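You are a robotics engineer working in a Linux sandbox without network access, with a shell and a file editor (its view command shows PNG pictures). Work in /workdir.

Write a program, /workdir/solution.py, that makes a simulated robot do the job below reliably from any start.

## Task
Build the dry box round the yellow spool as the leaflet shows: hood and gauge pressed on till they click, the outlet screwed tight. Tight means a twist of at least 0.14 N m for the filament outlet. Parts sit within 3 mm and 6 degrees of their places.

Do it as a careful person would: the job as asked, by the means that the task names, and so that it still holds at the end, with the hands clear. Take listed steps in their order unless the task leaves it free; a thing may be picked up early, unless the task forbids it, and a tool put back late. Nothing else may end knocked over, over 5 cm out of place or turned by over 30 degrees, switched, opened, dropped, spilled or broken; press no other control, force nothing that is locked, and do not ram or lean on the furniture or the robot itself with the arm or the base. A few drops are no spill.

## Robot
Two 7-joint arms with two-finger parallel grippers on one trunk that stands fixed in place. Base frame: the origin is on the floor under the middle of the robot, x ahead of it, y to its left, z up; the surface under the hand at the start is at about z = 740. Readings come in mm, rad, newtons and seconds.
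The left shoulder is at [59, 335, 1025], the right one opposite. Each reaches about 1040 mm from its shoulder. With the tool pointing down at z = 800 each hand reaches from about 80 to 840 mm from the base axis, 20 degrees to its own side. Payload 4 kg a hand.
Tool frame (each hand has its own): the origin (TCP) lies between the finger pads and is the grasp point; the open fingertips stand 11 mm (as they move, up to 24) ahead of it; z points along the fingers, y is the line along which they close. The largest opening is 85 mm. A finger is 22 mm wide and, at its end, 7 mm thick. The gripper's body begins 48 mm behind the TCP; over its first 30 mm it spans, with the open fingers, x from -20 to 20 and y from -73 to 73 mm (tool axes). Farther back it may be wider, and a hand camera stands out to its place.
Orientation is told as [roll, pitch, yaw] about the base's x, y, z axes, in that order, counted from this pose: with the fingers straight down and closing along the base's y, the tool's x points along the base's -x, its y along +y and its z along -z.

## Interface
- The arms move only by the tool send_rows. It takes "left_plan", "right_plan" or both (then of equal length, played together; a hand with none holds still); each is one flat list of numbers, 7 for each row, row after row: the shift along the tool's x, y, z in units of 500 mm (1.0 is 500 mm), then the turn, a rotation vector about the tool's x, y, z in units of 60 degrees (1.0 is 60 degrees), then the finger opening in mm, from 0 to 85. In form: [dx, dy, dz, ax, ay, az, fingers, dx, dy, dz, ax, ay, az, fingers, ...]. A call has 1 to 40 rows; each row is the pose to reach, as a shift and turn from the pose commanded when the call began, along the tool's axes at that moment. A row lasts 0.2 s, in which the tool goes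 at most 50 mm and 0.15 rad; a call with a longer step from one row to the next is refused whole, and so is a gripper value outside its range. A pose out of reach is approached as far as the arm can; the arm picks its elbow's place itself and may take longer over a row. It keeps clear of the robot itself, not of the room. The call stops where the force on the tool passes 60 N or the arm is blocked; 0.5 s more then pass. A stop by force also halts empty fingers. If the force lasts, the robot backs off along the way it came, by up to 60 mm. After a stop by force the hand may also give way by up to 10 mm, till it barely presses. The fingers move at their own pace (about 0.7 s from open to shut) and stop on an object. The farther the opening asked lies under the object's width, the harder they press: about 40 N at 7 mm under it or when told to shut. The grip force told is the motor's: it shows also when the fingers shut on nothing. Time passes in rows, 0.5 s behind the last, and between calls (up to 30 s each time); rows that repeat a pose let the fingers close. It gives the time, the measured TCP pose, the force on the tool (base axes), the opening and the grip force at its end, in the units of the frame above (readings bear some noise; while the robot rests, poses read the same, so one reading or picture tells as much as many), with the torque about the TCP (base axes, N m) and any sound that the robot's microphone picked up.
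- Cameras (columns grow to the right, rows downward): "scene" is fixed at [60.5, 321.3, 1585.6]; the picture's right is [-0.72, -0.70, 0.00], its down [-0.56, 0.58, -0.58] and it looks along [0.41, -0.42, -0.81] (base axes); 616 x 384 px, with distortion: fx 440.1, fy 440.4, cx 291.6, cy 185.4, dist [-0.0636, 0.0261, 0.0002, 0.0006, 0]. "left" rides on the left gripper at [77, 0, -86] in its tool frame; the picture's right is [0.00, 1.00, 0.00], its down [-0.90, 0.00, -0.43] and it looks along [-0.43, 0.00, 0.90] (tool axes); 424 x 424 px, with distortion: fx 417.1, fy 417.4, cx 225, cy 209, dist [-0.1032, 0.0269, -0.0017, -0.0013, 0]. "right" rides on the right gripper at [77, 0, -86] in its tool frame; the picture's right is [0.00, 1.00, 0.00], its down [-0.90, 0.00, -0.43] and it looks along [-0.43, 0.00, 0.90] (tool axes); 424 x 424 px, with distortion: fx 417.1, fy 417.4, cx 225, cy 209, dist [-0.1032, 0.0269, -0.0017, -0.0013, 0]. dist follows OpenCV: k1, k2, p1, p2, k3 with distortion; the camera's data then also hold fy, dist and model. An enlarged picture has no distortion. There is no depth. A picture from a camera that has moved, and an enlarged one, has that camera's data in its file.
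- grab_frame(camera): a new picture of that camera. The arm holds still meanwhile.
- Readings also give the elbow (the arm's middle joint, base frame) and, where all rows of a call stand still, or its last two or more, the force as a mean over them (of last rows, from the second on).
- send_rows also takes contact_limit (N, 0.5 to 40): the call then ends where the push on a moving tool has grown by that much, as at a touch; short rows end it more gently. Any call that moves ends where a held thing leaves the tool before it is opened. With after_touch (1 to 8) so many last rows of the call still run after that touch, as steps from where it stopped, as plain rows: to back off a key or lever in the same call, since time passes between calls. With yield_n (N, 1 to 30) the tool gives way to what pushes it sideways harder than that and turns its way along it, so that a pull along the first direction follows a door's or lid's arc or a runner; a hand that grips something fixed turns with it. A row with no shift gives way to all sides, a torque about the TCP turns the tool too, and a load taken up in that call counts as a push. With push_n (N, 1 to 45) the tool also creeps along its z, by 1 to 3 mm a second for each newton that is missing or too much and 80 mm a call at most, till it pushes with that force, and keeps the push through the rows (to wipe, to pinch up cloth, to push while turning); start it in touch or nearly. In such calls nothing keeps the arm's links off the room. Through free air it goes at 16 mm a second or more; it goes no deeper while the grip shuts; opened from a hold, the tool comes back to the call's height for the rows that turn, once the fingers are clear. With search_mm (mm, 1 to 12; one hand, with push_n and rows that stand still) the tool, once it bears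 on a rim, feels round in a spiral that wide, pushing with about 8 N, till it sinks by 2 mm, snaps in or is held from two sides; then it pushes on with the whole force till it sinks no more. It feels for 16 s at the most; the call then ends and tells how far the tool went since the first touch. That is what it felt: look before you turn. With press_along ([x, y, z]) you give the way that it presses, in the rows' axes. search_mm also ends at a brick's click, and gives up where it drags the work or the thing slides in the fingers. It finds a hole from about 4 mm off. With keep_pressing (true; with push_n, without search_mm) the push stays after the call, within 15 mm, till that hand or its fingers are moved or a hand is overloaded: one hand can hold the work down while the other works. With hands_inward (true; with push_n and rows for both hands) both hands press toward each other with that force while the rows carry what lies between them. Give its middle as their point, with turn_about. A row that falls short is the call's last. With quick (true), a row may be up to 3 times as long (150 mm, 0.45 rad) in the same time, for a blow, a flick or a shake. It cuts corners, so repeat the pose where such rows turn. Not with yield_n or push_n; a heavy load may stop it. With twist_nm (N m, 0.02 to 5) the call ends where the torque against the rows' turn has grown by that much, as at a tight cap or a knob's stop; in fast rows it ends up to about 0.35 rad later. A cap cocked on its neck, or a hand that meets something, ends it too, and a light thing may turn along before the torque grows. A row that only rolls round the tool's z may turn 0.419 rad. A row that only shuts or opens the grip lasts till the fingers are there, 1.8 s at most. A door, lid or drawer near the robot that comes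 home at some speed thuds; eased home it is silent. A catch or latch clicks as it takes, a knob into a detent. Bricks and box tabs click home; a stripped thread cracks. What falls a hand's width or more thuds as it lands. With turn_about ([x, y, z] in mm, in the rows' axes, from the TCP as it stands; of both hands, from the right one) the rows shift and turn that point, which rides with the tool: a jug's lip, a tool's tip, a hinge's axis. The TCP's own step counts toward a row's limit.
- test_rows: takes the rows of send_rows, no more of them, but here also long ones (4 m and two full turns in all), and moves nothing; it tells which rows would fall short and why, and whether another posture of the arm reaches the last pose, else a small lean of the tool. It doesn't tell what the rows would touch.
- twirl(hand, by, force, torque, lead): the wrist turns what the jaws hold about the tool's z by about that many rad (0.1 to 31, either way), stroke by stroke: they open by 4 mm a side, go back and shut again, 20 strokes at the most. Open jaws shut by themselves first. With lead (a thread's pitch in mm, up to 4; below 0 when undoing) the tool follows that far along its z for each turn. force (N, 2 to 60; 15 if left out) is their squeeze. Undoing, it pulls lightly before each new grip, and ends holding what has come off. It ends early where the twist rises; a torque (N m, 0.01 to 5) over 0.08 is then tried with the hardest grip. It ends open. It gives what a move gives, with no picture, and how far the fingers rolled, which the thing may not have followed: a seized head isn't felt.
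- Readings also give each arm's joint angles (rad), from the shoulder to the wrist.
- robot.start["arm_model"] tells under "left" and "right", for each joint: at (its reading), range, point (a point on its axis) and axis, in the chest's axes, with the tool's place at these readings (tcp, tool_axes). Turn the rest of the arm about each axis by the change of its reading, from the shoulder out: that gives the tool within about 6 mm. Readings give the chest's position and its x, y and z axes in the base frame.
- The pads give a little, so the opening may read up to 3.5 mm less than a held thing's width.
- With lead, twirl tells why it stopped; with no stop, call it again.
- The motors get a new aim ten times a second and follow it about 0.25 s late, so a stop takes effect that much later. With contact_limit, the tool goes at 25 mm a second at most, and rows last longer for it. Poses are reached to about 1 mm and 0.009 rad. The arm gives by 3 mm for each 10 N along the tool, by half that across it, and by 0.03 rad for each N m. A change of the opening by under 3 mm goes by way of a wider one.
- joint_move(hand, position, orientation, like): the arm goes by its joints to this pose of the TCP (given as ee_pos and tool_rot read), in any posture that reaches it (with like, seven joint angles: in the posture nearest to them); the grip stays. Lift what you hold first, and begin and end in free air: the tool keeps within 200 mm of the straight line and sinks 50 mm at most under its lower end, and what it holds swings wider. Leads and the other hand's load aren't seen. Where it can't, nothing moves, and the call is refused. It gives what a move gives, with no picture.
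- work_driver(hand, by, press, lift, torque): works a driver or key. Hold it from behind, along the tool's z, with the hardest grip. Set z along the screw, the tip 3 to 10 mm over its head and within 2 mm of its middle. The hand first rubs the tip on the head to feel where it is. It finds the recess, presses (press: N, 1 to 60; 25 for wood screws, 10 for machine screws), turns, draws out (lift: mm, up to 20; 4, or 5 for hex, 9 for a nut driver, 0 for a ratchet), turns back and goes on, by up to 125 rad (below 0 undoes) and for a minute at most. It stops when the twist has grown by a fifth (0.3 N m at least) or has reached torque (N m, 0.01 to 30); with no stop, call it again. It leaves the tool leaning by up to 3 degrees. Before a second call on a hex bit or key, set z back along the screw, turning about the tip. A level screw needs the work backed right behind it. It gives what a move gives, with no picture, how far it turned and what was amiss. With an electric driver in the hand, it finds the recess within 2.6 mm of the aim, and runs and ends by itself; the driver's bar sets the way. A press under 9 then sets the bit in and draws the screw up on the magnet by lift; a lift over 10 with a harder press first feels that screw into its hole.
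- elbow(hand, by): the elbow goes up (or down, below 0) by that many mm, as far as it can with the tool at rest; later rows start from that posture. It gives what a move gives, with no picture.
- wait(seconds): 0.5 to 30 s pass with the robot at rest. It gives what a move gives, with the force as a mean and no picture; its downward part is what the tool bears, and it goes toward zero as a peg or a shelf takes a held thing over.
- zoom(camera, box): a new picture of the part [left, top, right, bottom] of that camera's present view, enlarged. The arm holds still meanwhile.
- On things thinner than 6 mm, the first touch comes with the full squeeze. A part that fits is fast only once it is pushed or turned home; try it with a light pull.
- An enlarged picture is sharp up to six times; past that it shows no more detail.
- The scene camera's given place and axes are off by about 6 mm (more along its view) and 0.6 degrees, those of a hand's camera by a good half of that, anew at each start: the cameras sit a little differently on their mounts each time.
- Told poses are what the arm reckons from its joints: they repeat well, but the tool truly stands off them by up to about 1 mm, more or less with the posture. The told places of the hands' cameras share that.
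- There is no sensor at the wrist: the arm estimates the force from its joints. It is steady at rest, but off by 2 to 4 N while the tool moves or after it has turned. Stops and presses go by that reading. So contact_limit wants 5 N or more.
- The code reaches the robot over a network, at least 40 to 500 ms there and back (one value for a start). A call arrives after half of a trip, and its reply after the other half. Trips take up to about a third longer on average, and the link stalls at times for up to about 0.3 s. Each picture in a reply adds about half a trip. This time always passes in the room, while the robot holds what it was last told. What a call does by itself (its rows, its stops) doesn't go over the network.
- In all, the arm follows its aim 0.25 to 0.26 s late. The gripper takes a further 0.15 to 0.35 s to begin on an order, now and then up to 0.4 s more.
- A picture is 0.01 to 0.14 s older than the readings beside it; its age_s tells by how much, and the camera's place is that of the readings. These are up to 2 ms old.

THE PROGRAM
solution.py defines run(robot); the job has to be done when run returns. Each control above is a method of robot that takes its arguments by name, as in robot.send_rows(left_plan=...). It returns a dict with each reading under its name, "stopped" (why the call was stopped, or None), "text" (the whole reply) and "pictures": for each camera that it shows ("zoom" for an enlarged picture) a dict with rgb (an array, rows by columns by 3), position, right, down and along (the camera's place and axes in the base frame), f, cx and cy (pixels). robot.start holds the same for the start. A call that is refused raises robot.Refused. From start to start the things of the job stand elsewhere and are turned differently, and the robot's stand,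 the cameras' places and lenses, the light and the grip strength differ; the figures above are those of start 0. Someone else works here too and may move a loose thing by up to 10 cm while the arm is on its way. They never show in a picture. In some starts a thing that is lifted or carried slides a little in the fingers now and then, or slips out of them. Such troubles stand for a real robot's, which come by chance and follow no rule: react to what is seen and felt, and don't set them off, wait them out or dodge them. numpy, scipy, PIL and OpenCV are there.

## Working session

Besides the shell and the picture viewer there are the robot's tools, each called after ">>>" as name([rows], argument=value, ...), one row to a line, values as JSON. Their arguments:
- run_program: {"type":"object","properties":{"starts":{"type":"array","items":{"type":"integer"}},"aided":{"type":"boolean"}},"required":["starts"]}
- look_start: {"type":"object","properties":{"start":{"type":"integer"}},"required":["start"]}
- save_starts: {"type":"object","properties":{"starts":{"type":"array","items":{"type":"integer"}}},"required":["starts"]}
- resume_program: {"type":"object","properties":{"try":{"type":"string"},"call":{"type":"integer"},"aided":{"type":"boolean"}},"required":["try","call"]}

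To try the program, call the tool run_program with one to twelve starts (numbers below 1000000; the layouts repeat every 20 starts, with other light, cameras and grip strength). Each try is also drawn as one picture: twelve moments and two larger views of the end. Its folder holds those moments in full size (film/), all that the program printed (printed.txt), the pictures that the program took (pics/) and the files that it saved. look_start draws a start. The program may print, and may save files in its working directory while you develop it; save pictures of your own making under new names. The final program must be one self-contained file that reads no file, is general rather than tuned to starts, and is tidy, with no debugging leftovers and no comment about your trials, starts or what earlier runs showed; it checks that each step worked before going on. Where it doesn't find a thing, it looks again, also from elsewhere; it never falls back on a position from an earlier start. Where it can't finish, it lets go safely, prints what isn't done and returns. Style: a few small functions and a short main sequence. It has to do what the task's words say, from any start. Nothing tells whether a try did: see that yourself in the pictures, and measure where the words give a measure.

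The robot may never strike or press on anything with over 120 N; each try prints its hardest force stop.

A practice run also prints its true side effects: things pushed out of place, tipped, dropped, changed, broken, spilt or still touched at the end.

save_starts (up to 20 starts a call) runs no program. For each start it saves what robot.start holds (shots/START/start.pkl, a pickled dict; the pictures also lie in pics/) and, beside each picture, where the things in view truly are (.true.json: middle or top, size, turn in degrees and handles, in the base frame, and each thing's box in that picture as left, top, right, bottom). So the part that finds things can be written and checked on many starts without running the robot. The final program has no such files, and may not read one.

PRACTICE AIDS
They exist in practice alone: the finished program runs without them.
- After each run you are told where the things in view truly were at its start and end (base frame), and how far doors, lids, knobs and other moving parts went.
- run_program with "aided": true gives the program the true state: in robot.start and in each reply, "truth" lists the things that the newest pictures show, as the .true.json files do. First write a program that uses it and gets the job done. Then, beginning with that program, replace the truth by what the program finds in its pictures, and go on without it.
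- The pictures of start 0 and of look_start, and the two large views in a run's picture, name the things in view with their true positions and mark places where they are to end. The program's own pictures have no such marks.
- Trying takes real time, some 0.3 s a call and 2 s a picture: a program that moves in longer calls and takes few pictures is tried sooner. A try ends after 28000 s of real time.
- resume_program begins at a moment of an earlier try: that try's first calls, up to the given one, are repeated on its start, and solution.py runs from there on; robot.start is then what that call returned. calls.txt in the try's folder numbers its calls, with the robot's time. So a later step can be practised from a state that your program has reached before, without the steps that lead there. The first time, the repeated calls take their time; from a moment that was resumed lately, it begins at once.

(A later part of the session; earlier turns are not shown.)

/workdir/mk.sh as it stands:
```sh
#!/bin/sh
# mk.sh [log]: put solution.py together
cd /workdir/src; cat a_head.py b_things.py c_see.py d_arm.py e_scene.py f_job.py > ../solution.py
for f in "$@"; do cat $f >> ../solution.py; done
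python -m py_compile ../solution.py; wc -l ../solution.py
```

```bash
cd /workdir; cat src/c_see.py src/e_scene.py
```

```text
# ---------------------------------------------------------------- pictures

CAMERA = pose(-77, 0, 87, PI / 2, 0, PI - 0.4451)  # in the hand's frame: x right, y down, z along the view
GOOD, FAIR = 0.72, 0.52  # likenesses that end a search, and that are the least to go by
SLIDES = [*product([0], (4, 0, -4, -8, -12, -16, -20), [0]), *product((-12, -6, 6, 12), (0, -12), [0]),
          *product((-5, 0, 5), [0], (-0.2, 0.2))]  # how a held part may have moved: ahead, up, and about the closing line


def hull(pixels):
    return cv2.convexHull(pixels.astype(np.float32), returnPoints=False)[:, 0]


def sample(image, pixels, outside=0.0):
    return map_coordinates(image, [pixels[..., 1], pixels[..., 0]], order=1, cval=outside)


class View:
    """A picture from a hand's camera, and where things fall in it."""

    def __init__(self, picture, hand, mount, wood):
        self.rgb = cv2.GaussianBlur((picture['rgb'] / wood).astype(np.float32), (0, 0), 0.7)
        self.logs = np.log(self.rgb + 0.03)
        self.tones = self.logs @ np.float32([[-1, 1, 0], [0, -1, 1], [1, 0, 0]])
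        self.f, self.centre = picture['f'], np.array([picture['cx'], picture['cy']])
        self.hand, self.camera = hand, hand @ mount
        self.to_camera, self.eye = inv(self.camera), self.camera[:3, 3]
        self.hidden, self.maps = np.zeros(self.rgb.shape[:2], np.float32), {}

    def project(self, points):
        q = apply(self.to_camera, points)
        return self.f * q[..., :2] / np.maximum(q[..., 2:], 5) + self.centre

    def scale(self, point):
        """Pixels to a mm at this place."""
        return self.f / norm(point - self.eye)

    def hide(self, T, marks):
        for mark in marks:
            u = np.clip(self.project(apply(T, mark.points)), -4000, 4000)
            cv2.fillConvexPoly(self.hidden, np.round(u[hull(u)]).astype(np.int32), float(mark.colour is not HOLE))

    def map(self, colour):
        """How well each pixel fits the colour, and its shade, which falls off at that colour's edges."""
        if colour not in self.maps:
            low, high = np.float32([colour.blueness, colour.redness, colour.lightness]).T
            fit = np.clip(np.minimum(self.tones - low, high - self.tones) / 0.14 + 0.5, 0, 1).prod(axis=-1)
            self.maps[colour] = fit, self.logs @ np.float32(colour.edge)
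        return self.maps[colour]

    def outline(self, points, spacing):
        """Places along the outline of a convex solid, their pixels, and the outward normals in the picture."""
        u = self.project(points)
        a = hull(u)
        b = np.roll(a, -1)
        side = u[b] - u[a]
        length = norm(side, axis=1) + 1e-9
        end = np.cumsum(length)
        s = np.arange(0, end[-1], max(min(spacing, end[-1] / 12), end[-1] / 500))
        k = np.searchsorted(end, s)
        t = ((end[k] - s) / length[k])[:, None]
        places = points[a[k]] * t + points[b[k]] * (1 - t)
        return places, self.project(places), side[k, ::-1] * [1, -1] / length[k, None]

    def outlines(self, T, marks, reach):
        """The marks' outlines, without what a nearer mark hides or what has the same colour right behind it."""
        marks = sorted(marks, key=lambda m: (m.layer, -norm(apply(T, m.points.mean(0)) - self.eye)))
        lines = [self.outline(apply(T, m.points), 1.5 * reach) for m in marks]
        for i, (mark, (places, u, normals)) in enumerate(zip(marks, lines)):
            if mark.colour:
                free, sides = np.ones(len(u), bool), np.array([u - reach * normals, u + 1.5 * normals])
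                for k, (other, (_, v, out)) in enumerate(zip(marks, lines)):
                    inner, outer = (sides @ out.T - (v * out).sum(1)).max(-1) < 0.5
                    if k < i:
                        free[outer] = other.colour not in (None, mark.colour)
                    elif k > i:
                        free[inner | outer] = False
                yield mark.colour, places[free], u[free], normals[free]

    def likeness(self, T, marks, shifts, tolerance):
        """For each shift of the marks, the share of their outlines that has its colour within and an edge across."""
        reach = max(1.7, tolerance * self.scale(apply(T, marks[0].points.mean(0))))
        hits, count = 0.0, 1.0
        for colour, places, _, normals in self.outlines(T, marks, reach):
            (fit, shade), u = self.map(colour), self.project(places + shifts[:, None])
            inner, outer, seen = u - reach * normals, u + reach * normals, 1 - sample(self.hidden, u, 1)
            contrast = np.clip((sample(shade, inner, -9) - sample(shade, outer, 9)) / 0.25, 0, 1)
            hits, count = hits + (sample(fit, inner) * contrast * seen).sum(1), count + (0.4 + 0.6 * seen).sum(1)
        return hits / count

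    def match(self, poses, marks, shifts, tolerance):
        """The likeliest of these poses, each with each of the shifts."""
        scores = np.array([self.likeness(T, marks, shifts, tolerance) for T in poses])
        i, k = np.unravel_index(scores.argmax(), scores.shape)
        return pose(*shifts[k]) @ poses[i], scores[i, k]

    def edges(self, T, marks, reach):
        """Look across the marks' outlines for their edges: places, normals, offsets in pixels, contrasts."""
        found, steps = [], np.arange(-reach - 1.5, reach + 1.6, 0.5)
        for colour, places, u, normals in self.outlines(T, marks, 2):
            across, i = u[:, None] + normals[:, None] * steps[:, None], np.arange(len(u))
            values = np.dstack([sample(self.rgb[..., c], across, np.nan) for c in range(3)])
            change = np.nan_to_num(values[:, :-4] - values[:, 4:]) * (sample(self.hidden, across[:, 2:-2], 1) < 0.01)[..., None]
            fall = 0.6 * norm(change, axis=-1) if colour.either else change @ colour.edge
            k = np.clip(np.argmax(fall * np.exp(-(steps[2:-2] / reach) ** 2), axis=1), 1, len(steps) - 6)
            a, b, c = fall[i, k - 1], fall[i, k], fall[i, k + 1]
            offsets = steps[k + 2] + 0.25 * np.clip((a - c) / np.minimum(a - 2 * b + c, -1e-6), -3, 3)
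            contrasts, seen = np.maximum(b, 0) * (b > 0.97 * np.maximum(a, c)), sample(self.hidden, u, 1) < 0.01
            found.append([v[seen] for v in (places, normals, offsets, contrasts)])
        return [np.concatenate(v) for v in zip(*found)]

    def shows(self, colour, points):
        return sample(self.map(colour)[0], self.project(points)).mean() > 0.4

    def face_fits(self, T, face):
        """Whether the side of a thing that is turned to the camera shows this face, if it is the top, and else none."""
        sight = apply(inv(T), self.eye)
        steep = abs(sight[2] - 12) / norm(sight)
        if face == 'collet':  # seen aslant, its knob also hides the root of the far stem
            colour, tip, root = (COLLET, 28.5, 7) if sight[2] > 12 else (THREAD, 1.5, 22)
            hidden = not 0.22 < steep < 0.75 or self.shows(BLUE, apply(T, disc(3, root)))
            return hidden and self.shows(colour, apply(T, disc(7, tip)))
        if not face or steep < 0.55:
            return True
        u = self.project(apply(T, grid(*[np.arange(-11, 11.1, 0.5)] * 2, 18.5 * (sight[2] > 0))))
        redness, lightness = sample(self.tones[..., 1], u), sample(self.tones[..., 2], u)
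        dots = np.mean(redness > np.median(redness) + 0.08) > 0.06
        digits = np.mean(lightness < np.median(lightness) - 0.2) > 0.03
        return ('dots' if dots else 'digits' if digits else '') == (face if sight[2] > 0 else '')


def refine(views, T, marks, frame, slack, reaches):
    """Move the marks from this pose onto their edges; the slack tells how freely along and about each axis of the frame.

    Returns the share of the outlines that then lies on edges, in the direction where it is least, and the new pose.
    """
    state, local, prior = np.zeros(6), inv(frame) @ T, 1 / np.square(slack)
    for reach in np.repeat(reaches, 2):
        found = []
        for view in views:
            radius = max(2.0, reach * view.scale(apply(T, marks[0].points.mean(0))))
            places, normals, offsets, contrasts = view.edges(T, marks, radius)
            q = apply(view.to_camera, places)
            pull = np.c_[normals, -(normals * q[:, :2]).sum(1) / q[:, 2]] * view.f / q[:, 2:] @ (view.to_camera @ frame)[:3, :3]
            rows = np.c_[pull, np.cross(apply(inv(frame), places) - state[:3], pull)]
            found.append((rows / radius * 4, offsets / radius * 4, contrasts ** 2 / (contrasts ** 2 + 0.001), normals))
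        J, e, sure, normals = map(np.concatenate, zip(*found))
        step = np.zeros(6)
        for _ in range(6):
            W = J.T * (0.2 * sure / (1 + (e - J @ step) ** 2) ** 2)
            step = np.linalg.solve(W @ J + np.diag(prior), W @ e - prior * state)
        state += step
        T = frame @ pose(*state[:3]) @ turned(local, state[3:], np.zeros(3))
    facing = (normals @ [[1, 0.71, 0, -0.71], [0, 0.71, 1, 0.71]]) ** 2
    return min(sure * (abs(e - J @ step) < 2.5) @ facing / (facing.sum(0) + 6)), T


def settle(view, T, look):
    """Fit a thing at rest: on its supposed level, or else free in height and tilt. Returns likeness and pose."""
    frame, best = pose(*apply(T, np.array(look.patch)), yaw_of(T)), None
    tips = [1e-4 if axis == look.axle else 0.3 for axis in 'xy']
    large = look.loose and look.radius > 60
    for slack in ([8, 8, 1e-3, 1e-4, 1e-4, 0.2], [8, 8, 15, *tips, 0.2])[:1 + look.loose]:
        T = refine([view], T, look.marks, frame, slack, (12, 8) * large + (5, 2.5, 1.2, 0.6))[1]
        score, sunk = view.likeness(T, look.marks, np.zeros((1, 3)), 0.8)[0], max(0, TABLE - look.lowest(T))
        if best is None or sunk < (12 if large else 4) and score > best[0] + 0.15 * (tilt_of(best[1]) < 0.1):
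            sight = view.eye - frame[:3, 3]
            best = score, pose(*sight / sight[2] * sunk) @ T
    if look.trim and view.scale(T[:3, 3]) > 1.2:
        share, T = lock(view, T, look.trim)
        return share + 0.25, T
    return best


def lock(view, T, marks):
    """Fit a thing that stands level within a few mm of this pose. Returns share and pose."""
    shifts = grid(*[np.arange(-7, 7.1)] * 2, 0).reshape(-1, 3)
    T = view.match([T @ pose(yaw=a) for a in (0, -0.02, 0.02)], marks, shifts, 0.8)[0]
    return refine([view], T, marks, T, [4, 4, 1e-3, 1e-4, 1e-4, 0.05], (1.2, 0.6))


def patches(view, look, height):
    """The places at this height that have the thing's colours in them and not round them, the clearest first."""
    step = max(look.radius / 8, 1.5)
    places = grid(np.arange(180, 880, step), np.arange(-620, 420, step), height)
    u = view.project(places)
    fit = np.max([sample(view.map(c)[0] * (1 - view.hidden), u) for c in look.colours], axis=0)
    if look.hollow:  # a thin ring on a ground of its own colour
        shade = sample(view.map(look.colours[0])[1], u)
        fit *= np.clip(cv2.morphologyEx(shade, cv2.MORPH_TOPHAT, np.ones((5, 5))) / 0.15, 0, 1)
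    radii = norm(grid(*[np.arange(-12, 13) * step] * 2, 0), axis=-1) / look.radius
    inner, outer = (radii >= look.hollow) & (radii < 1), (radii > 1.15) & (radii < 1.5)
    response = cv2.filter2D(fit, -1, inner / inner.sum() - outer / outer.sum())
    peaks = (response == cv2.dilate(response, np.ones((13, 13)))) & (response > 0.08)
    return places[peaks][np.argsort(-response[peaks])]


def search(view, look, level, tilt, allowed):
    """Look for a thing that lies on this level with this tilt. Yields likenesses and poses."""
    tolerance, patch, large = 2 + look.radius / 40, np.array(look.patch), look.radius > 40
    lies = [pose(yaw=a, roll=tilt) for a in (yaws(20, 2 * PI) if 0 < tilt < PI and not large else look.headings)]
    lies = [raised(L, level - (look.lowest(L) if tilt else 0)) for L in lies]
    middles, span = [apply(L, patch) for L in lies], 1.3 * tolerance * (np.arange(-7, 8) if large else np.arange(-3, 4))
    for place in [p for p in patches(view, look, middles[0][2]) if allowed(p)][:5]:
        for _ in range(1 + large):
            poses = [pose(*place - m) @ L for L, m in zip(lies, middles)]
            T, score = view.match(poses, look.marks, grid(span, span, 0).reshape(-1, 3), tolerance)
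            place = apply(T, patch)
        if score > 0.3:
            yield settle(view, T, look)


def fit_in_hand(view, T, look):
    """Fit a held part: where it was in the fingers, or else slid, or else turned between them. Returns share and pose."""
    middle, across, fine = apply(T, look.middle), view.hand[:3, 1], max(0.5, look.radius / 40)
    frame = pose(*middle - view.hand[:3, 3]) @ view.hand
    share, seen = refine([view], T, look.marks, frame, [1.5, 0.5, 0.2, 0.008, 0.002, 0.004], (2, 1, fine))
    options = [(share + 0.1 * (norm(apply(seen, look.middle) - middle) < 2), seen)]
    for x, z, pitch in SLIDES if options[0][0] < 0.85 else ():
        start = pose(*view.hand[:3, 0] * x + [0, 0, z]) @ turned(T, pitch * across, middle)
        slack = [6 if x or pitch else 1.2, 0.5, 5, 0.008, abs(pitch) + 0.002, 0.004]
        share, seen = refine([view], start, look.marks, frame, slack, (4, 2, 1, fine))
        options.append((share - 0.06 * bool(x) - (0.1 if angle(T, seen) > 0.08 else 1) * bool(pitch), seen))
    share, seen = max(options, key=first)
    shift, turn = apply(seen, look.middle) - middle, Rotation.from_matrix(seen[:3, :3] @ T[:3, :3].T).as_rotvec()
    return share, pose(*shift - across * (shift @ across)) @ turned(T, across * (turn @ across), middle)  # as the pads allow


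def find_mount(views):
    """The camera's true pose on the hand, from where the open fingers show in its pictures."""
    shifts = grid(*[np.arange(-10, 10.1, 1.25)] * 2, np.arange(-22, 27, 2)).reshape(-1, 3) @ -CAMERA[:3, :3].T
    T = pose(*shifts[np.argmax(sum(v.likeness(np.eye(4), FINGERS, shifts, 1.2) for v in views))])
    return inv(refine(views, T, FINGERS, T @ CAMERA, [4] * 3 + [0.006] * 3, (2, 1, 0.5, 0.4, 0.4))[1]) @ CAMERA


def find_leaflet(views):
    """The line on the table with paper behind it and none before it or beside it. Returns likeness and pose."""
    places = grid(np.arange(400, 900, 5), np.arange(-550, 550, 5), TABLE)
    seen = [sample(1 - v.hidden, v.project(places)) for v in views]
    paper = sum(s * sample(v.map(WHITE)[0], v.project(places)) for s, v in zip(seen, views)) / (sum(seen) + 0.01)
    options = []
    for yaw in np.arange(-0.5, 0.51, 0.04) - PI / 2:
        x, y, _ = np.moveaxis(apply(pose(yaw=-yaw), grid(*[np.arange(-250, 251, 5)] * 2, 0)), -1, 0)
        inner = (abs(x) < 210) & (y > 0) & (y < 30)
        outer = (abs(x) < 240) & (abs(y) < 30) & ~inner
        response = cv2.filter2D(paper, -1, inner / inner.sum() - outer / outer.sum(), borderType=cv2.BORDER_CONSTANT)
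        options.append((response.max(), pose(*places.reshape(-1, 3)[response.argmax()], yaw)))
    return max(options, key=first)


# ---------------------------------------------------------------- what stands where

class Scene:
    """The things on the table, and the means to find and measure them."""

    def __init__(self):
        self.base, self.parts = kit()
        self.leaflet, self.chock, self.stand = Thing('leaflet'), Thing('chock'), Thing('stand')

    def named(self, name):
        return next(p for p in self.parts if p.name == name)

    def known(self):
        return [t for t in (self.base, *self.parts, self.leaflet, self.chock, self.stand) if t.T is not None]

    def built(self):
        return [self.base] + [p for p in self.parts if p.seat is not None]

    def floor(self, arm, hands, opening, margin, ignore=()):
        """For each pose, the TCP's height at which the hand or its load would touch something below."""
        shape, sag = np.concatenate(hand_blocks(opening, 4)), 0
        if arm.load and arm.load not in ignore:
            (length, width, height), sag = arm.load.kind.size, arm.load.kind.sag
            shape = np.r_[shape, apply(arm.grip, block(length, width, 0, height, n=4))]
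        points = np.array([apply(H, shape) for H in hands])
        tops = [t.top(points, margin) + sag for t in self.known() if t is not arm.load and t not in ignore]
        below = np.max([np.full(points.shape[:2], TABLE + 1), *tops], axis=0)
        return (below - points[..., 2]).max(axis=1) + np.array(hands)[:, 2, 3]

    def look_of(self, thing, T):
        """How the thing looks in this pose, with what has been fitted onto it."""
        look = look_of(thing.name, T)
        covers = [Mark(None, apply(p.seat, m.points)) for p in self.parts if p.host is thing and p.seat is not None
                  for m in LOOKS[p.name].marks]
        return replace(look, marks=look.marks + covers, trim=look.trim and look.trim + covers,
                       loose=look.loose and thing.seat is None)

    def may_be(self, thing, place, eye):
        """Whether what shows here is neither a drawing on the leaflet, nor within the base's plate, nor a part like it."""
        sight = np.linspace(eye, place, 30)
        if self.leaflet.T is not None and (self.leaflet.top(sight, 8) > sight[:, 2]).any():
            return False
        if thing.host and self.base.T is not None and self.base.top(place, -6) > 0 and place[2] < TABLE + 16:
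            return False
        look = LOOKS[thing.name]
        alike = [p for p in self.parts if p is not thing and p.T is not None
                 and (LOOKS[p.name].radius, LOOKS[p.name].colours[0]) == (look.radius, look.colours[0])]
        return all(norm(apply(p.T, LOOKS[p.name].middle) - place) > 20 for p in alike)

    def sightings(self, view, thing):
        """The ways in which the thing may lie in this picture, on the table or on its host, the upright ones first."""
        host = thing.host
        for tilt in (0,) if thing.T is None or thing.seat is not None else (0, *LOOKS[thing.name].tilts):
            look = self.look_of(thing, pose(roll=tilt))
            if thing.seat is None:
                yield from search(view, look, TABLE + thing.kind.rest, tilt, lambda p: self.may_be(thing, p, view.eye))
            if host and host.T is not None and thing.T is not None:
                yield from search(view, look, (host.T @ thing.seats[0])[2, 3], tilt,
                                  lambda p: host.top(p, 10) > 0 and self.may_be(thing, p, view.eye))

    def examine(self, arm, thing, T):
        """Look closely for the thing at about this pose. Returns likeness and pose."""
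        look, best = self.look_of(thing, T), (0, None)
        view = arm.look(apply(T, look.points))
        for score, T in chain([settle(view, T, look)], self.sightings(view, thing)):
            middle = apply(T, look_of(thing.name, T).middle)
            if score > best[0] and self.may_be(thing, middle, view.eye) and view.face_fits(T, look.face):
                best = score, T
                if score > GOOD and tilt_of(T) < 0.1:
                    break
        return best

    def find(self, arm, view, thing):
        """Search a whole view for the thing, and examine the likeliest places. Returns likeness and pose."""
        best, tried = (0, None), []
        for score, T in sorted(self.sightings(view, thing), key=first, reverse=True):
            u = view.project(apply(T, look_of(thing.name, T).middle))
            if score > 0.45 and best[0] < GOOD and len(tried) < 3 and all(norm(u - v) > 20 for v in tried):
                tried.append(u)
                best = max(best, self.examine(arm, thing, T), key=first)
        return best

    def spot(self, arm, thing):
        """Look for the thing where it was, and else in the whole view. Tells whether it is found."""
        best = self.examine(arm, thing, thing.T)
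        if best[0] < GOOD:
            best = max(best, self.find(arm, arm.look(), thing), key=first)
        if best[0] > FAIR:
            thing.T = best[1]
        return best[0] > FAIR

    def track(self, arm, host):
        """Measure a host anew by what shows of it beside the fingers and the parts. Tells whether it is still there."""
        look = self.look_of(host, host.T)
        share, T = lock(arm.look(apply(host.T, look.points)), host.T, look.trim or look.marks)
        found = share > (0.17 if gap(T, host.T) < 2.5 else 0.33)
        if found:
            host.T = T
        return found

    def check_grip(self, arm):
        """Make sure that the part is still held, and measure how it sits in the fingers."""
        look = look_of(arm.load.name, arm.T @ arm.grip)
        view = arm.look(apply(arm.T @ arm.grip, look.points), 14, past_load=False)
        share, T = fit_in_hand(view, view.hand @ arm.grip, look)
        if share > 0.3:
            arm.grip = inv(view.hand) @ T
        else:
            arm.fingers(0)
        if arm.width < 8:
            raise Trouble('it has slipped out')

    def sits_well(self, arm, part, seat):
        """Whether the part is seen in its seat."""
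        self.track(arm, part.host)
        look, T = LOOKS[part.name], part.host.T @ seat
        score, seen = settle(arm.look(apply(T, look.points), 12), T, look)
        return score > 0.4 and norm(apply(seen, look.points) - apply(T, look.points), axis=1).max() < 4.4
```

```bash
cd /workdir; cat src/z_log.py; cat src/z_resume.py; cat dev/mkres.py; cat dev/sum.sh; cat dev/ed.py; cat src/z_drop.py; ls runs | tail -30
```

```text
# ================================================================ development log
import pickle, time, traceback
NAMES = {'base': 'dry box base', 'pod': 'desiccant pod', 'roller': 'spool roller', 'spool': 'small filament spool', 'hood': 'dry box hood',
         'gauge': 'humidity gauge', 'outlet': 'filament outlet', 'leaflet': 'dry box leaflet', 'chock': 'spool chock', 'stand': 'outlet stand'}
HALF = {'base': 20, 'pod': 9, 'roller': 13, 'spool': 70, 'hood': 100, 'gauge': 9.5, 'outlet': 14, 'leaflet': 133, 'stand': 7, 'chock': 13}
DATA, LOG, JL, SPY = [], [], [], []
np.set_printoptions(suppress=True, linewidth=200, precision=1)
def log(*a): LOG.append(f'{SPY[0].n:4d} {SPY[0].now:6.1f} ' + ' '.join(str(x) for x in a))
def err(name, T, frame=np.eye(4)):
    if T is None: return 'none'
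    c = apply(T, np.array([0, 0, HALF[name]])); ts = [t for t in SPY[0].truth if t['name'] == NAMES[name]]
    s = f'{np.round(c).astype(int)} yaw {np.degrees(yaw_of(T)):.0f} tilt {np.degrees(tilt_of(T)):.0f}'
    if not ts: return s
    t = min(ts, key=lambda t: norm(t['centre'] - c)); dy = np.degrees(wrap(2 * (yaw_of(T) - np.radians(t['yaw'] + 90 * (name == 'roller')))) / 2)
    return s + f" ERR {(c - t['centre']) @ frame[:3, :3]} {'' if name in ('pod', 'gauge', 'outlet', 'stand') else round(dy, 1)} truetilt {t['tilt']}"
def traced(cls, name, show):
    f = getattr(cls, name) if cls else globals()[name]
    def g(*a, **k):
        out = f(*a, **k); show(a, out); return out
    setattr(cls, name, g) if cls else globals().__setitem__(name, g)
def keep(a, view):
    arm = a[0]; DATA.append(dict(n=SPY[0].n, hand=arm.name, T=arm.T, width=arm.width, load=arm.load and arm.load.name, grip=arm.grip, pic=a[1], truth=SPY[0].truth,
                                 mount=arm.mount, wood=arm.wood, things=[(t.name, t.T, t.seat) for t in SPY[0].job.scene.known()]))
LAST = {}
traced(Arm, 'view_of', keep)
traced(Job, '__init__', lambda a, o: setattr(SPY[0], 'job', a[0]))
traced(None, 'refine', lambda a, o: LAST.update(refine=o))
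traced(None, 'settle', lambda a, o: LAST.update(settle=o))
traced(None, 'fit_in_hand', lambda a, o: LAST.update(hand=o))
traced(None, 'find_mount', lambda a, o: log('mount', (inv(CAMERA) @ o)[:3, 3], Rotation.from_matrix((inv(CAMERA) @ o)[:3, :3]).as_rotvec() * 1000, 'share %.2f' % LAST['refine'][0]))
traced(None, 'find_leaflet', lambda a, o: log('leaflet %.2f' % o[0], err('leaflet', o[1] @ pose(y=96))))
traced(Scene, 'examine', lambda a, o: log('   examine', a[2].name, '%.2f' % o[0], err(a[2].name, o[1])))
traced(Scene, 'track', lambda a, o: log('   track', a[2].name, o, '%.2f' % LAST['refine'][0], err(a[2].name, LAST['refine'][1], a[1].T)))
traced(Scene, 'check_grip', lambda a, o: log('   grip %.2f' % LAST['hand'][0], a[1].grip[:3, 3], 'lean', np.degrees(lean_of(a[1].grip))[:2], 'w', a[1].width, err(a[1].load.name, a[1].T @ a[1].grip, a[1].T).partition('ERR')[2]))
traced(Scene, 'sits_well', lambda a, o: log('SITS', a[2].name, o, '%.2f' % LAST['settle'][0], (inv(a[2].host.T @ a[3]) @ LAST['settle'][1])[:3, 3], err(a[2].name, a[2].host.T @ a[3])))
traced(Job, 'survey', lambda a, o: log('SURVEY done'))
traced(Job, 'lower', lambda a, o: log('  LOWER', a[2].name, o, 'proud', round((a[1].T @ a[1].grip - a[3])[2, 3], 1), 'F', a[1].lift_force, 'lag', (a[1].T - a[1].aim)[:3, 3], 'stretch', round(a[1].stretch(a[1].T))))
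traced(Job, 'approach', lambda a, o: log('PICK', a[1].name, o.arm.name, np.round(o.hand[:3, 3]), 'twist', round(o.arm.twist(o.hand), 2), 'lean', round(tilt_of(o.hand), 2), 'cost', round(o.cost), o.final))
_print = print
def print(*a): log('PRINT', *a); _print(*a)
class Spy:
    def __init__(s, robot): s.r = robot; s.start = robot.start; s.Refused = robot.Refused; s.now = 0; s.n = 0; s.truth = []; SPY.append(s)
    def __getattr__(s, name):
        def f(**k):
            o = getattr(s.r, name)(**k); s.now = o.get('time', s.now); s.n += 1
            if name == 'zoom': s.truth = o.get('truth', [])
            odd = [l[:110] for l in o['text'].split('\n') if not l.startswith(('time', 'left_', 'right_', 'chest', 'stops so', 'strokes')) and 'joints allow' not in l]
            if name != 'zoom':
                h = 'left' if 'left' in str(k) else 'right'
                JL.append(f"{s.n} {name[:5]} {h[0]} {np.round(o[h + '_ee_pos']).astype(int)} {np.round(o[h + '_tool_rot'], 2).tolist()} q {np.round(o[h + '_joint angles'], 2).tolist()} w {o[h + '_gripper_width']} F {o[h + '_contact_force']}")
                if odd: log('      ', name, odd, o[h + '_ee_pos'])
            elif 'heard' in o['text']: log('      ', name, [l for l in odd if 'heard' in l])
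            return o
        return f
_run = run
def run(robot):
    t0 = time.time()
    try: _run(Spy(robot))
    except Exception: traceback.print_exc(); LOG.append(traceback.format_exc())
    finally:
        pickle.dump(DATA, open('data.pkl', 'wb')); open('log.txt', 'w').write('\n'.join(LOG) + '\n'); open('joints.txt', 'w').write('\n'.join(JL) + '\n'); _print('real', round(time.time() - t0), 'pics', len(DATA))


# ================================================================ development: resume
def get_ready(self):
    s = self.scene; pool = [s.base, *s.parts, s.leaflet, s.chock, s.stand]
    for n, T, seat in [('base', [[0.15723, -0.98756, -1e-05, 587.54326], [0.98756, 0.15723, 0.0, -29.92988], [-0.0, -1e-05, 1.0, 739.99999], [0.0, 0.0, 0.0, 1.0]], None), ('pod', [[-0.91796, -0.39667, -1e-05, 587.5432], [0.39667, -0.91796, 0.0, -29.92986], [-1e-05, 0.0, 1.0, 749.99999], [0.0, 0.0, 0.0, 1.0]], [[0.2474, -0.96891, 0.0, 0.0], [0.96891, 0.2474, 0.0, 0.0], [0.0, 0.0, 1.0, 10.0], [0.0, 0.0, 0.0, 1.0]]), ('roller', [[-0.98756, -0.15723, -1e-05, 580.9393], [0.15723, -0.98756, 0.0, -71.40741], [-1e-05, 0.0, 1.0, 761.00006], [0.0, 0.0, 0.0, 1.0]], [[0.0, -1.0, 0.0, -42.0], [1.0, 0.0, 0.0, 0.0], [0.0, 0.0, 1.0, 21.0], [0.0, 0.0, 0.0, 1.0]]), ('roller', [[-0.98756, -0.15723, -1e-05, 594.14699], [0.15723, -0.98756, 0.0, 11.54774], [-1e-05, 0.0, 1.0, 760.99992], [0.0, 0.0, 0.0, 1.0]], [[0.0, -1.0, 0.0, 42.0], [1.0, 0.0, 0.0, 0.0], [0.0, 0.0, 1.0, 21.0], [0.0, 0.0, 0.0, 1.0]]), ('spool', [[0.15723, -0.98756, -1e-05, 587.54309], [0.98756, 0.15723, 0.0, -29.92981], [-0.0, -1e-05, 1.0, 771.99999], [0.0, 0.0, 0.0, 1.0]], [[1.0, 0.0, 0.0, 0.0], [0.0, 1.0, 0.0, 0.0], [0.0, 0.0, 1.0, 32.0], [0.0, 0.0, 0.0, 1.0]]), ('hood', [[-0.99975, -0.02258, 0.0, 618.0], [0.02258, -0.99975, 0.0, -173.2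], [0.0, 0.0, 1.0, 740.0], [0.0, 0.0, 0.0, 1.0]], None), ('gauge', [[0.99951, 0.03124, 0.0, 361.51053], [-0.03124, 0.99951, -0.0, -268.93107], [-0.0, 0.0, 1.0, 740.0], [0.0, 0.0, 0.0, 1.0]], None), ('outlet', [[0.99999, -0.0054, 0.0, 433.60338], [0.0054, 0.99999, -0.0, -299.34876], [-0.0, 0.0, 1.0, 740.0], [0.0, 0.0, 0.0, 1.0]], None), ('leaflet', [[0.13954, 0.99022, 0.0, 705.0], [-0.99022, 0.13954, -0.0, 10.0], [-0.0, 0.0, 1.0, 740.0], [0.0, 0.0, 0.0, 1.0]], None), ('chock', [[-0.86772, -0.49705, -0.0, 577.43198], [0.49705, -0.86772, -0.0, 247.40259], [0.0, -0.0, 1.0, 740.0], [0.0, 0.0, 0.0, 1.0]], None), ('stand', [[0.99996, 0.00892, -0.0, 324.39525], [-0.00892, 0.99996, -0.0, -31.5118], [0.0, 0.0, 1.0, 740.0], [0.0, 0.0, 0.0, 1.0]], None)]:
        t = next(t for t in pool if t.name == n); pool.remove(t); t.seen, t.seat = np.array(T), seat and np.array(seat)
        if seat: t.seat = min(t.seats, key=lambda q: norm(q - t.seat))
    self.robot.start = dict(self.robot.start, pictures={'left': {'f': 417.1, 'cx': 225.0, 'cy': 209.0}, 'right': {'f': 417.1, 'cx': 225.0, 'cy': 209.0}})
    for a in self.arms:
        a.mount, a.wood = map(np.array, {'right': ([[1e-05, 0.90287, 0.4299, -77.54143], [1.0, -2e-05, 3e-05, 2.13358], [4e-05, 0.4299, -0.90287, 86.38562], [0.0, 0.0, 0.0, 1.0]], [187.8889, 157.52029, 112.76267]), 'left': ([[-0.0073, 0.90264, 0.43033, -77.63184], [0.99997, 0.00662, 0.00309, -0.90946], [-6e-05, 0.43034, -0.90267, 93.45311], [0.0, 0.0, 0.0, 1.0]], [141.20711, 117.76108, 85.0632])}[a.name]); a.opening = 85 if a.width > 83 else 0
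    self.fitter = self.arms[0]
Job.get_ready = get_ready
_build = Job.build
def build(self, part):
    _build(self, part)
    if part.name == 'hood': raise Failure('stopped on purpose')
Job.build = build
"""mkres.py RUN CALL [stop_after]: write src/z_resume.py that restores what the program knew at that call"""
from u0 import *
import json
run,call=sys.argv[1],int(sys.argv[2]); D=load(run); n=min((k for k in D if k>=call),default=max(D)); d=D[n]
L=lambda a:None if a is None else np.round(a,5).tolist()
cams={}
for k in sorted(D): cams[D[k]['hand']]=(L(D[k]['mount']),L(D[k]['wood']))
lens={h:{k:json.load(open(f'/workdir/runs/{run}/pics/000_{h}.json'))[k] for k in ('f','cx','cy')} for h in ('left','right')} if os.path.exists(f'/workdir/runs/{run}/pics/000_left.json') else None
things=[(a,L(T),L(s)) for a,T,s in d['things']]
stop=sys.argv[3] if len(sys.argv)>3 else ''
open('/workdir/src/z_resume.py','w').write(f'''

# ================================================================ development: resume
def get_ready(self):
    s = self.scene; pool = [s.base, *s.parts, s.leaflet, s.chock, s.stand]
    for n, T, seat in {things}:
        t = next(t for t in pool if t.name == n); pool.remove(t); t.seen, t.seat = np.array(T), seat and np.array(seat)
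        if seat: t.seat = min(t.seats, key=lambda q: norm(q - t.seat))
    self.robot.start = dict(self.robot.start, pictures={lens})
    for a in self.arms:
        a.mount, a.wood = map(np.array, {cams}[a.name]); a.opening = 85 if a.width > 83 else 0
    self.fitter = self.arms[0]
Job.get_ready = get_ready
_build = Job.build
def build(self, part):
    _build(self, part)
    if part.name == {stop!r}: raise Failure('stopped on purpose')
Job.build = build
''')
print(n,[(a,None if T is None else np.round(np.array(T)[:3,3]).tolist(),s is not None) for a,T,s in things])
#!/bin/sh
# sum.sh RUN: troubles and odd things of a logged batch
for d in /workdir/runs/$1_start*; do echo "== ${d##*/} $(tail -1 $d/printed.txt)"; grep -E "PRINT|thud|pop|crack|SITS.*False|PICK.*False|LOWER.*False|track.*False|Traceback|stopped" $d/log.txt | grep -v "is built\|held thing left the tool; \|as asked" | cut -c1-170; done
def sub(f,*pairs):
    f='/workdir/src/'+f; s=open(f).read()
    for a,b in pairs:
        assert s.count(a)==1,(f,a,s.count(a)); s=s.replace(a,b)
    open(f,'w').write(s)
def swap(f,start,end,new):
    f='/workdir/src/'+f; s=open(f).read(); assert s.count(start)==1,(start,s.count(start)); i=s.index(start); j=s.index(end,i+1) if end else len(s)
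    open(f,'w').write(s[:i]+new+s[j:])


# ================================================================ development: let parts fall on the way
WHAT = {'spool': (0.08, 0.45), 'hood': (0.45, 1.0)}
_follow, _line_up = Arm.follow, Job.line_up
DROP, ARMED = {}, []
def line_up(self, arm, part):
    if not DROP:
        rng = np.random.default_rng(int(self.robot.start['pictures']['scene']['rgb'].sum()))
        DROP.update({k: rng.uniform(*v) for k, v in WHAT.items()})
    if DROP.get(part.name): ARMED.append(DROP[part.name]); DROP[part.name] = 0
    return _line_up(self, arm, part)
def follow(self, poses, opening=None, pressing=False, **options):
    if not (ARMED and self.load):
        return _follow(self, poses, opening, pressing, **options)
    at = ARMED.pop(); k = max(1, int(at * (len(poses) - 3))); a = max(0, k - 25)
    if a: _follow(self, poses[:a])
    rows = []
    for i, T in enumerate([*poses[a:k + 4]]):
        D = inv(self.aim) @ T
        rows += [*(D[:3, 3] * TO_TOOL / 500), *(Rotation.from_matrix(D[:3, :3]).as_rotvec() * TO_TOOL / (PI / 3)), 0 if a + i < k - 1 else self.width + 3]
    self.read(self.robot.send_rows(**{f'{self.name}_plan': [float(v) for v in rows]})); self.aim = self.T
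    print('DROP', self.load.name, round(at, 2), self.T[:3, 3], 'call', SPY[0].n)
    self.fingers(0)
    raise Trouble('dropped')
Arm.follow, Job.line_up = follow, line_up
052_start131
053_start116
054_start116
055_start116
056_start128
057_start116
058_start114
058_start118
058_start132
058_start133
058_start134
058_start135
058_start136
058_start137
058_start138
058_start139
058_start140
058_start148
059_start141
059_start142
059_start143
059_start144
059_start145
059_start146
059_start147
059_start149
059_start150
059_start151
059_start152
059_start153
```

```bash
cd /workdir; sed -i 's/^def build(self, part):/def build(self, part, wary=False):/; s/^    _build(self, part)$/    _build(self, part, wary or {bool(os.environ.get("WARY"))})/' dev/mkres.py; tail -8 dev/mkres.py; sed -n '/^ 25[0-9]\|^ 26[0-9]\|^ 27[0-9]\|^ 28[0-9]/p' runs/059_start150/log.txt | cut -c1-200; echo; sed -n '/^ 22[0-9]\|^ 23[0-9]\|^ 24[0-9]\|^ 25[0-9]/p' runs/059_start144/log.txt | cut -c1-200
```

```text
Job.get_ready = get_ready
_build = Job.build
def build(self, part, wary=False):
    _build(self, part, wary or {bool(os.environ.get("WARY"))})
    if part.name == {stop!r}: raise Failure('stopped on purpose')
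Job.build = build
''')
print(n,[(a,None if T is None else np.round(np.array(T)[:3,3]).tolist(),s is not None) for a,T,s in things])
 260  498.3        send_rows ['heard: snap'] [508.8, -65.3, 952.6]
 260  498.3   LOWER gauge True proud -1.2 F 2.89 lag [-0.1 -0.2  1.8] stretch 572
 266  507.9    examine outlet 0.01 [480  82 754] yaw 4 tilt 0 ERR [-25.3 215.7   1. ]  truetilt 90
 270  513.2    examine outlet 0.55 [ 504 -134  757] yaw -163 tilt 86 ERR [-0.8  0.   4.5]  truetilt 90
 273  520.2    examine outlet 0.82 [ 506 -135  753] yaw -164 tilt 90 ERR [ 0.9 -1.1  0.1]  truetilt 90
 273  520.2 SURVEY done
 276  527.8    examine outlet 0.55 [ 506 -135  753] yaw -163 tilt 90 ERR [ 1.3 -1.4  0.1]  truetilt 90
 279  535.1    examine outlet 0.83 [ 505 -135  754] yaw -165 tilt 94 ERR [ 0.3 -1.1  0.7]  truetilt 90
 279  535.1 SURVEY done
 279  535.1 PRINT Trouble with the outlet: no hand can take it
 284  548.0    examine outlet 0.82 [ 506 -135  753] yaw -163 tilt 90 ERR [ 0.8 -1.2  0.1]  truetilt 90
 284  548.0 SURVEY done
 284  548.0 PRINT Trouble with the outlet: no hand can take it
 289  560.9    examine outlet 0.82 [ 506 -135  753] yaw -164 tilt 90 ERR [ 0.9 -1.2  0.1]  truetilt 90
 289  560.9 SURVEY done
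 289  560.9 PRINT Trouble with the outlet: no hand can take it

 221  458.6    examine hood 0.73 [513 -72 801] yaw 168 tilt 109 ERR [-0.3  2.   1.5] -0.1 truetilt 108
 223  463.7    examine hood 0.75 [513 -72 801] yaw 168 tilt 109 ERR [-0.4  2.1  1.5] -0.1 truetilt 108
 223  463.7 PICK hood right [ 491. -165.  786.] twist 4.14 lean 0.65 cost 290 False
 230  481.9    grip 0.23 [-180.3    2.   -76.7] lean [-0.  71.6] w 35.8  [ 0.7 -1.2  2.5] -1.0 truetilt 109
 233  490.7    grip 0.22 [-180.3    2.   -76.7] lean [-0.  71.6] w 35.8  [-0.1 -1.4  2.3] -0.2 truetilt 1
 241  502.7   LOWER hood False proud 0.6 F 24.38 lag [-1.1  0.8 12.2] stretch 595
 247  514.5    examine hood 0.92 [ 501 -242  840] yaw 180 tilt 0 ERR [ 0.3 -0.2 -0. ] -0.0 truetilt 0
 249  516.4    examine hood 0.91 [ 501 -242  840] yaw 180 tilt 0 ERR [-0.1  0.1 -0. ] -0.0 truetilt 0
 249  516.4 PICK hood right [ 497. -242.  942.] twist 2.94 lean 0.0 cost 45 True
 254  525.0    grip 0.72 [  -1.9   -0.  -215.7] lean [-0.  -0.1] w 16.0  [-0.7 -0.9 -0.1] -0.1 truetilt 0
```

```bash
cd /workdir/dev; python mkres.py 059_start150 279; cd ..; ./mk.sh z_log.py z_resume.py; sed -n '275,285p' runs/059_start150/calls.txt | cut -c1-150
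```

```text
279 [('base', [459.0, -67.0, 740.0], False), ('pod', [459.0, -67.0, 750.0], True), ('roller', [501.0, -66.0, 761.0], True), ('roller', [417.0, -69.0, 761.0], True), ('spool', [459.0, -67.0, 772.0], True), ('hood', [459.0, -67.0, 750.0], True), ('gauge', [509.0, -65.0, 921.0], True), ('outlet', [510.0, -149.0, 753.0], False), ('leaflet', [675.0, -5.0, 740.0], False), ('chock', [487.0, 207.0, 740.0], False), ('stand', [275.0, -29.0, 740.0], False)]
1428 ../solution.py
275 528.2 s zoom
276 529.6 s zoom
277 535.1 s send_rows
278 535.5 s zoom
279 536.6 s zoom
280 542.7 s send_rows
281 543.1 s zoom
282 548.0 s send_rows
283 548.4 s zoom
284 549.7 s zoom
285 555.9 s send_rows
```

>>> resume_program(try="059_start150", call=279, aided=true)

```text
start 150: the program ran to its end; ended at 1805 s after 622 calls; force stops 0; side effects: none; picture: runs/060_start150/film.png
truly, at the start (base frame, mm): dry box base middle [459.0, -67.0, 760.0], turned 2.0 degrees; spool roller middle [319.0, 151.0, 753.0], turned -57.0 degrees; spool roller middle [323.0, 243.0, 753.0], turned -58.0 degrees; desiccant pod middle [305.0, -290.0, 749.0], turned -68.0 degrees; small filament spool middle [485.0, 208.0, 817.0], turned -28.0 degrees; dry box hood middle [535.0, -284.0, 840.0], turned 46.0 degrees; humidity gauge middle [357.0, 34.0, 749.0], turned -63.0 degrees; filament outlet middle [482.0, 79.0, 754.0], turned 79.0 degrees; spool chock middle [485.0, 208.0, 753.0], turned -28.0 degrees; outlet stand middle [275.0, -30.0, 747.0], turned -90.0 degrees; dry box leaflet middle [768.0, -28.0, 873.0], turned -92.0 degrees
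truly, at the end (base frame, mm): dry box base middle [459.0, -67.0, 760.0], turned 2.0 degrees; spool roller middle [416.0, -69.0, 774.0], turned 2.0 degrees; spool roller middle [501.0, -65.0, 774.0], turned 2.0 degrees; desiccant pod middle [459.0, -67.0, 759.0], turned 20.0 degrees; small filament spool middle [459.0, -67.0, 841.0], turned -178.0 degrees; dry box hood middle [459.0, -67.0, 850.0], turned -178.0 degrees; filament outlet middle [501.0, -225.0, 753.0], turned 0.0 degrees; red motor lead middle [399.0, -450.0, 743.0]; red plug middle [275.0, -476.0, 746.0], turned 90.0 degrees; green plug middle [311.0, -620.0, 746.0], turned 0.0 degrees; red plug middle [275.0, -424.0, 746.0], turned 90.0 degrees; green plug middle [259.0, -620.0, 746.0], turned 0.0 degrees; stepper driver unit middle [410.0, -715.0, 757.0], turned -90.0 degrees; motor test rig middle [510.0, -715.0, 776.0], turned -90.0 degrees; green motor lead middle [285.0, -744.0, 743.0]
Trouble with the outlet: it still stands awkwardly
Trouble with the outlet: it still stands awkwardly
Trouble with the outlet: it still stands awkwardly
Trouble with the outlet: it still stands awkwardly
Trouble with the outlet: it still stands awkwardly
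Trouble with the outlet: it still stands awkwardly
Trouble with the outlet: it still stands awkwardly
Not done: the outlet could not be fitted. Still to fit: outlet
real 1510 pics 124
```

```bash
cd /workdir; head -50 runs/060_start150/log.txt | cut -c1-200
```

```text
   4  552.2    examine outlet 0.28 [ 505 -135  753] yaw -165 tilt 87 ERR [ 0.5 -1.2  0.3]  truetilt 90
   8  561.1    examine outlet 0.57 [ 503 -134  758] yaw -161 tilt 86 ERR [-1.5 -0.1  5.4]  truetilt 90
  11  568.6    examine outlet 0.82 [ 505 -135  753] yaw -164 tilt 90 ERR [-0.  -1.4  0.1]  truetilt 90
  11  568.6 SURVEY done
  13  578.2    examine outlet 0.20 [ 506 -136  753] yaw -163 tilt 90 ERR [ 0.8 -1.7  0.1]  truetilt 90
  17  586.1    examine outlet 0.57 [ 504 -134  756] yaw -160 tilt 86 ERR [-0.7 -0.3  3.2]  truetilt 90
  20  593.4    examine outlet 0.92 [ 503 -136  758] yaw -156 tilt 83 ERR [-2.4 -2.3  5.2]  truetilt 90
  20  593.4 SURVEY done
  23  608.3    examine outlet 0.86 [ 505 -136  753] yaw -160 tilt 93 ERR [-0.5 -1.7  0.3]  truetilt 90
  25  613.7    examine outlet 0.93 [ 504 -135  753] yaw -159 tilt 91 ERR [-0.8 -1.1  0.1]  truetilt 90
  25  613.7 PICK outlet right [ 503. -144.  773.] twist 1.48 lean 0.39 cost 450 False
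  30  624.8    grip 0.66 [-11.9   0.  -16.7] lean [  0.  110.7] w 25.5  [-0.8  1.   0.4]  truetilt 90
  32  632.4    grip 0.64 [-11.8   0.  -16.9] lean [  0.  110.6] w 25.5  [-1.  -0.   0.2]  truetilt 89
  40  646.4   LOWER outlet True proud -0.3 F 9.24 lag [ 0.7 -0.2  4.6] stretch 440
  46  659.1    examine outlet 0.85 [ 499 -226  754] yaw 178 tilt 94 ERR [-0.5 -1.3  0.9]  truetilt 90
  48  664.3    examine outlet 0.87 [ 500 -226  753] yaw -180 tilt 90 ERR [-0.5 -0.8  0.1]  truetilt 90
  48  664.3 PICK outlet right [ 500. -227.  774.] twist 1.35 lean 0.0 cost 330 False
  53  676.4    grip 0.48 [-13.9   0.  -21.2] lean [ 0. 90.] w 25.5  [-0.8  0.3  1.2]  truetilt 90
  55  679.1    grip 0.52 [-13.8   0.  -21.2] lean [ 0. 90.] w 25.5  [-1.  -0.1  0.6]  truetilt 90
  61  689.9   LOWER outlet True proud 0.1 F 7.38 lag [ 0.4 -0.1  2.8] stretch 456
  67  701.8    examine outlet 0.86 [ 500 -227  756] yaw -176 tilt 94 ERR [-0.8 -1.6  2.5]  truetilt 90
  69  706.9    examine outlet 0.87 [ 501 -225  753] yaw 180 tilt 90 ERR [-0.5 -0.4  0.1]  truetilt 90
  69  706.9 PICK outlet right [ 501. -226.  774.] twist 1.33 lean 0.0 cost 330 False
  74  718.6    grip 0.53 [-13.5   0.  -21.2] lean [-0. 90.] w 25.5  [-0.7  0.5  0.3]  truetilt 90
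  76  721.4    grip 0.53 [-13.4   0.  -21.3] lean [-0. 90.] w 25.5  [-1.   0.5  0. ]  truetilt 90
  82  732.3   LOWER outlet True proud 0.0 F 4.85 lag [0.7 0.  2.6] stretch 458
  88  744.2    examine outlet 0.86 [ 500 -226  755] yaw 180 tilt 94 ERR [-0.1 -1.1  1.6]  truetilt 90
  90  749.0    examine outlet 0.87 [ 500 -225  753] yaw 180 tilt 90 ERR [-0.1 -0.4  0.1]  truetilt 90
  90  749.0 PICK outlet right [ 500. -226.  774.] twist 1.34 lean 0.0 cost 330 False
  95  760.0    grip 0.52 [-13.3  -0.  -21.2] lean [ 0. 90.] w 25.5  [-0.8 -0.1  1.1]  truetilt 90
  97  762.6    grip 0.48 [-13.3  -0.  -21.3] lean [ 0. 90.] w 25.5  [-0.8  0.1 -0.1]  truetilt 90
 103  773.4   LOWER outlet True proud -0.0 F 5.67 lag [0.8 0.2 2.6] stretch 456
 107  779.6 PRINT Trouble with the outlet: it still stands awkwardly
 109  784.6    examine outlet 0.86 [ 500 -227  757] yaw -176 tilt 93 ERR [-0.1 -2.1  4.5]  truetilt 90
 111  789.6    examine outlet 0.88 [ 500 -225  753] yaw -179 tilt 90 ERR [-0.  -0.5  0.1]  truetilt 90
 111  789.6 PICK outlet right [ 500. -226.  774.] twist 1.36 lean 0.0 cost 330 False
 116  800.9    grip 0.48 [-13.7  -0.  -21.2] lean [-0. 90.] w 25.5  [-1.   0.4  0.3]  truetilt 90
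 118  803.3    grip 0.50 [-13.7  -0.  -21.2] lean [-0. 90.] w 25.5  [-1.2 -0.3  0.4]  truetilt 91
 123  812.5   LOWER outlet True proud 0.2 F 3.9 lag [0.1 0.  1.4] stretch 455
 129  824.2    examine outlet 0.85 [ 500 -226  754] yaw 92 tilt 94 ERR [-0.7 -0.8  0.5]  truetilt 90
 131  829.6    examine outlet 0.87 [ 501 -226  753] yaw 180 tilt 90 ERR [-0.3 -0.6  0.1]  truetilt 90
 131  829.6 PICK outlet right [ 501. -227.  774.] twist 1.34 lean 0.0 cost 330 False
 136  842.0    grip 0.48 [-13.5  -0.  -21.3] lean [ 0. 90.] w 25.5  [-0.7 -0.2  1. ]  truetilt 90
 138  844.7    grip 0.51 [-13.5  -0.  -21.3] lean [ 0. 90.] w 25.5  [-1.   0.1  0.4]  truetilt 90
 144  855.5   LOWER outlet True proud -0.2 F 5.47 lag [ 0.7 -0.   2.5] stretch 455
 150  867.3    examine outlet 0.86 [ 501 -227  756] yaw -177 tilt 94 ERR [-0.4 -1.4  2.8]  truetilt 90
 152  872.4    examine outlet 0.87 [ 501 -226  753] yaw 179 tilt 90 ERR [-0.1 -0.3  0.1]  truetilt 90
 152  872.4 PICK outlet right [ 501. -227.  774.] twist 1.33 lean 0.0 cost 330 False
 157  883.5    grip 0.51 [-13.5  -0.  -21.2] lean [-0. 90.] w 25.5  [-0.6 -0.1  0.9]  truetilt 90
 159  886.2    grip 0.50 [-13.5  -0.  -21.2] lean [-0. 90.] w 25.5  [-1.5 -0.   0.8]  truetilt 90
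```

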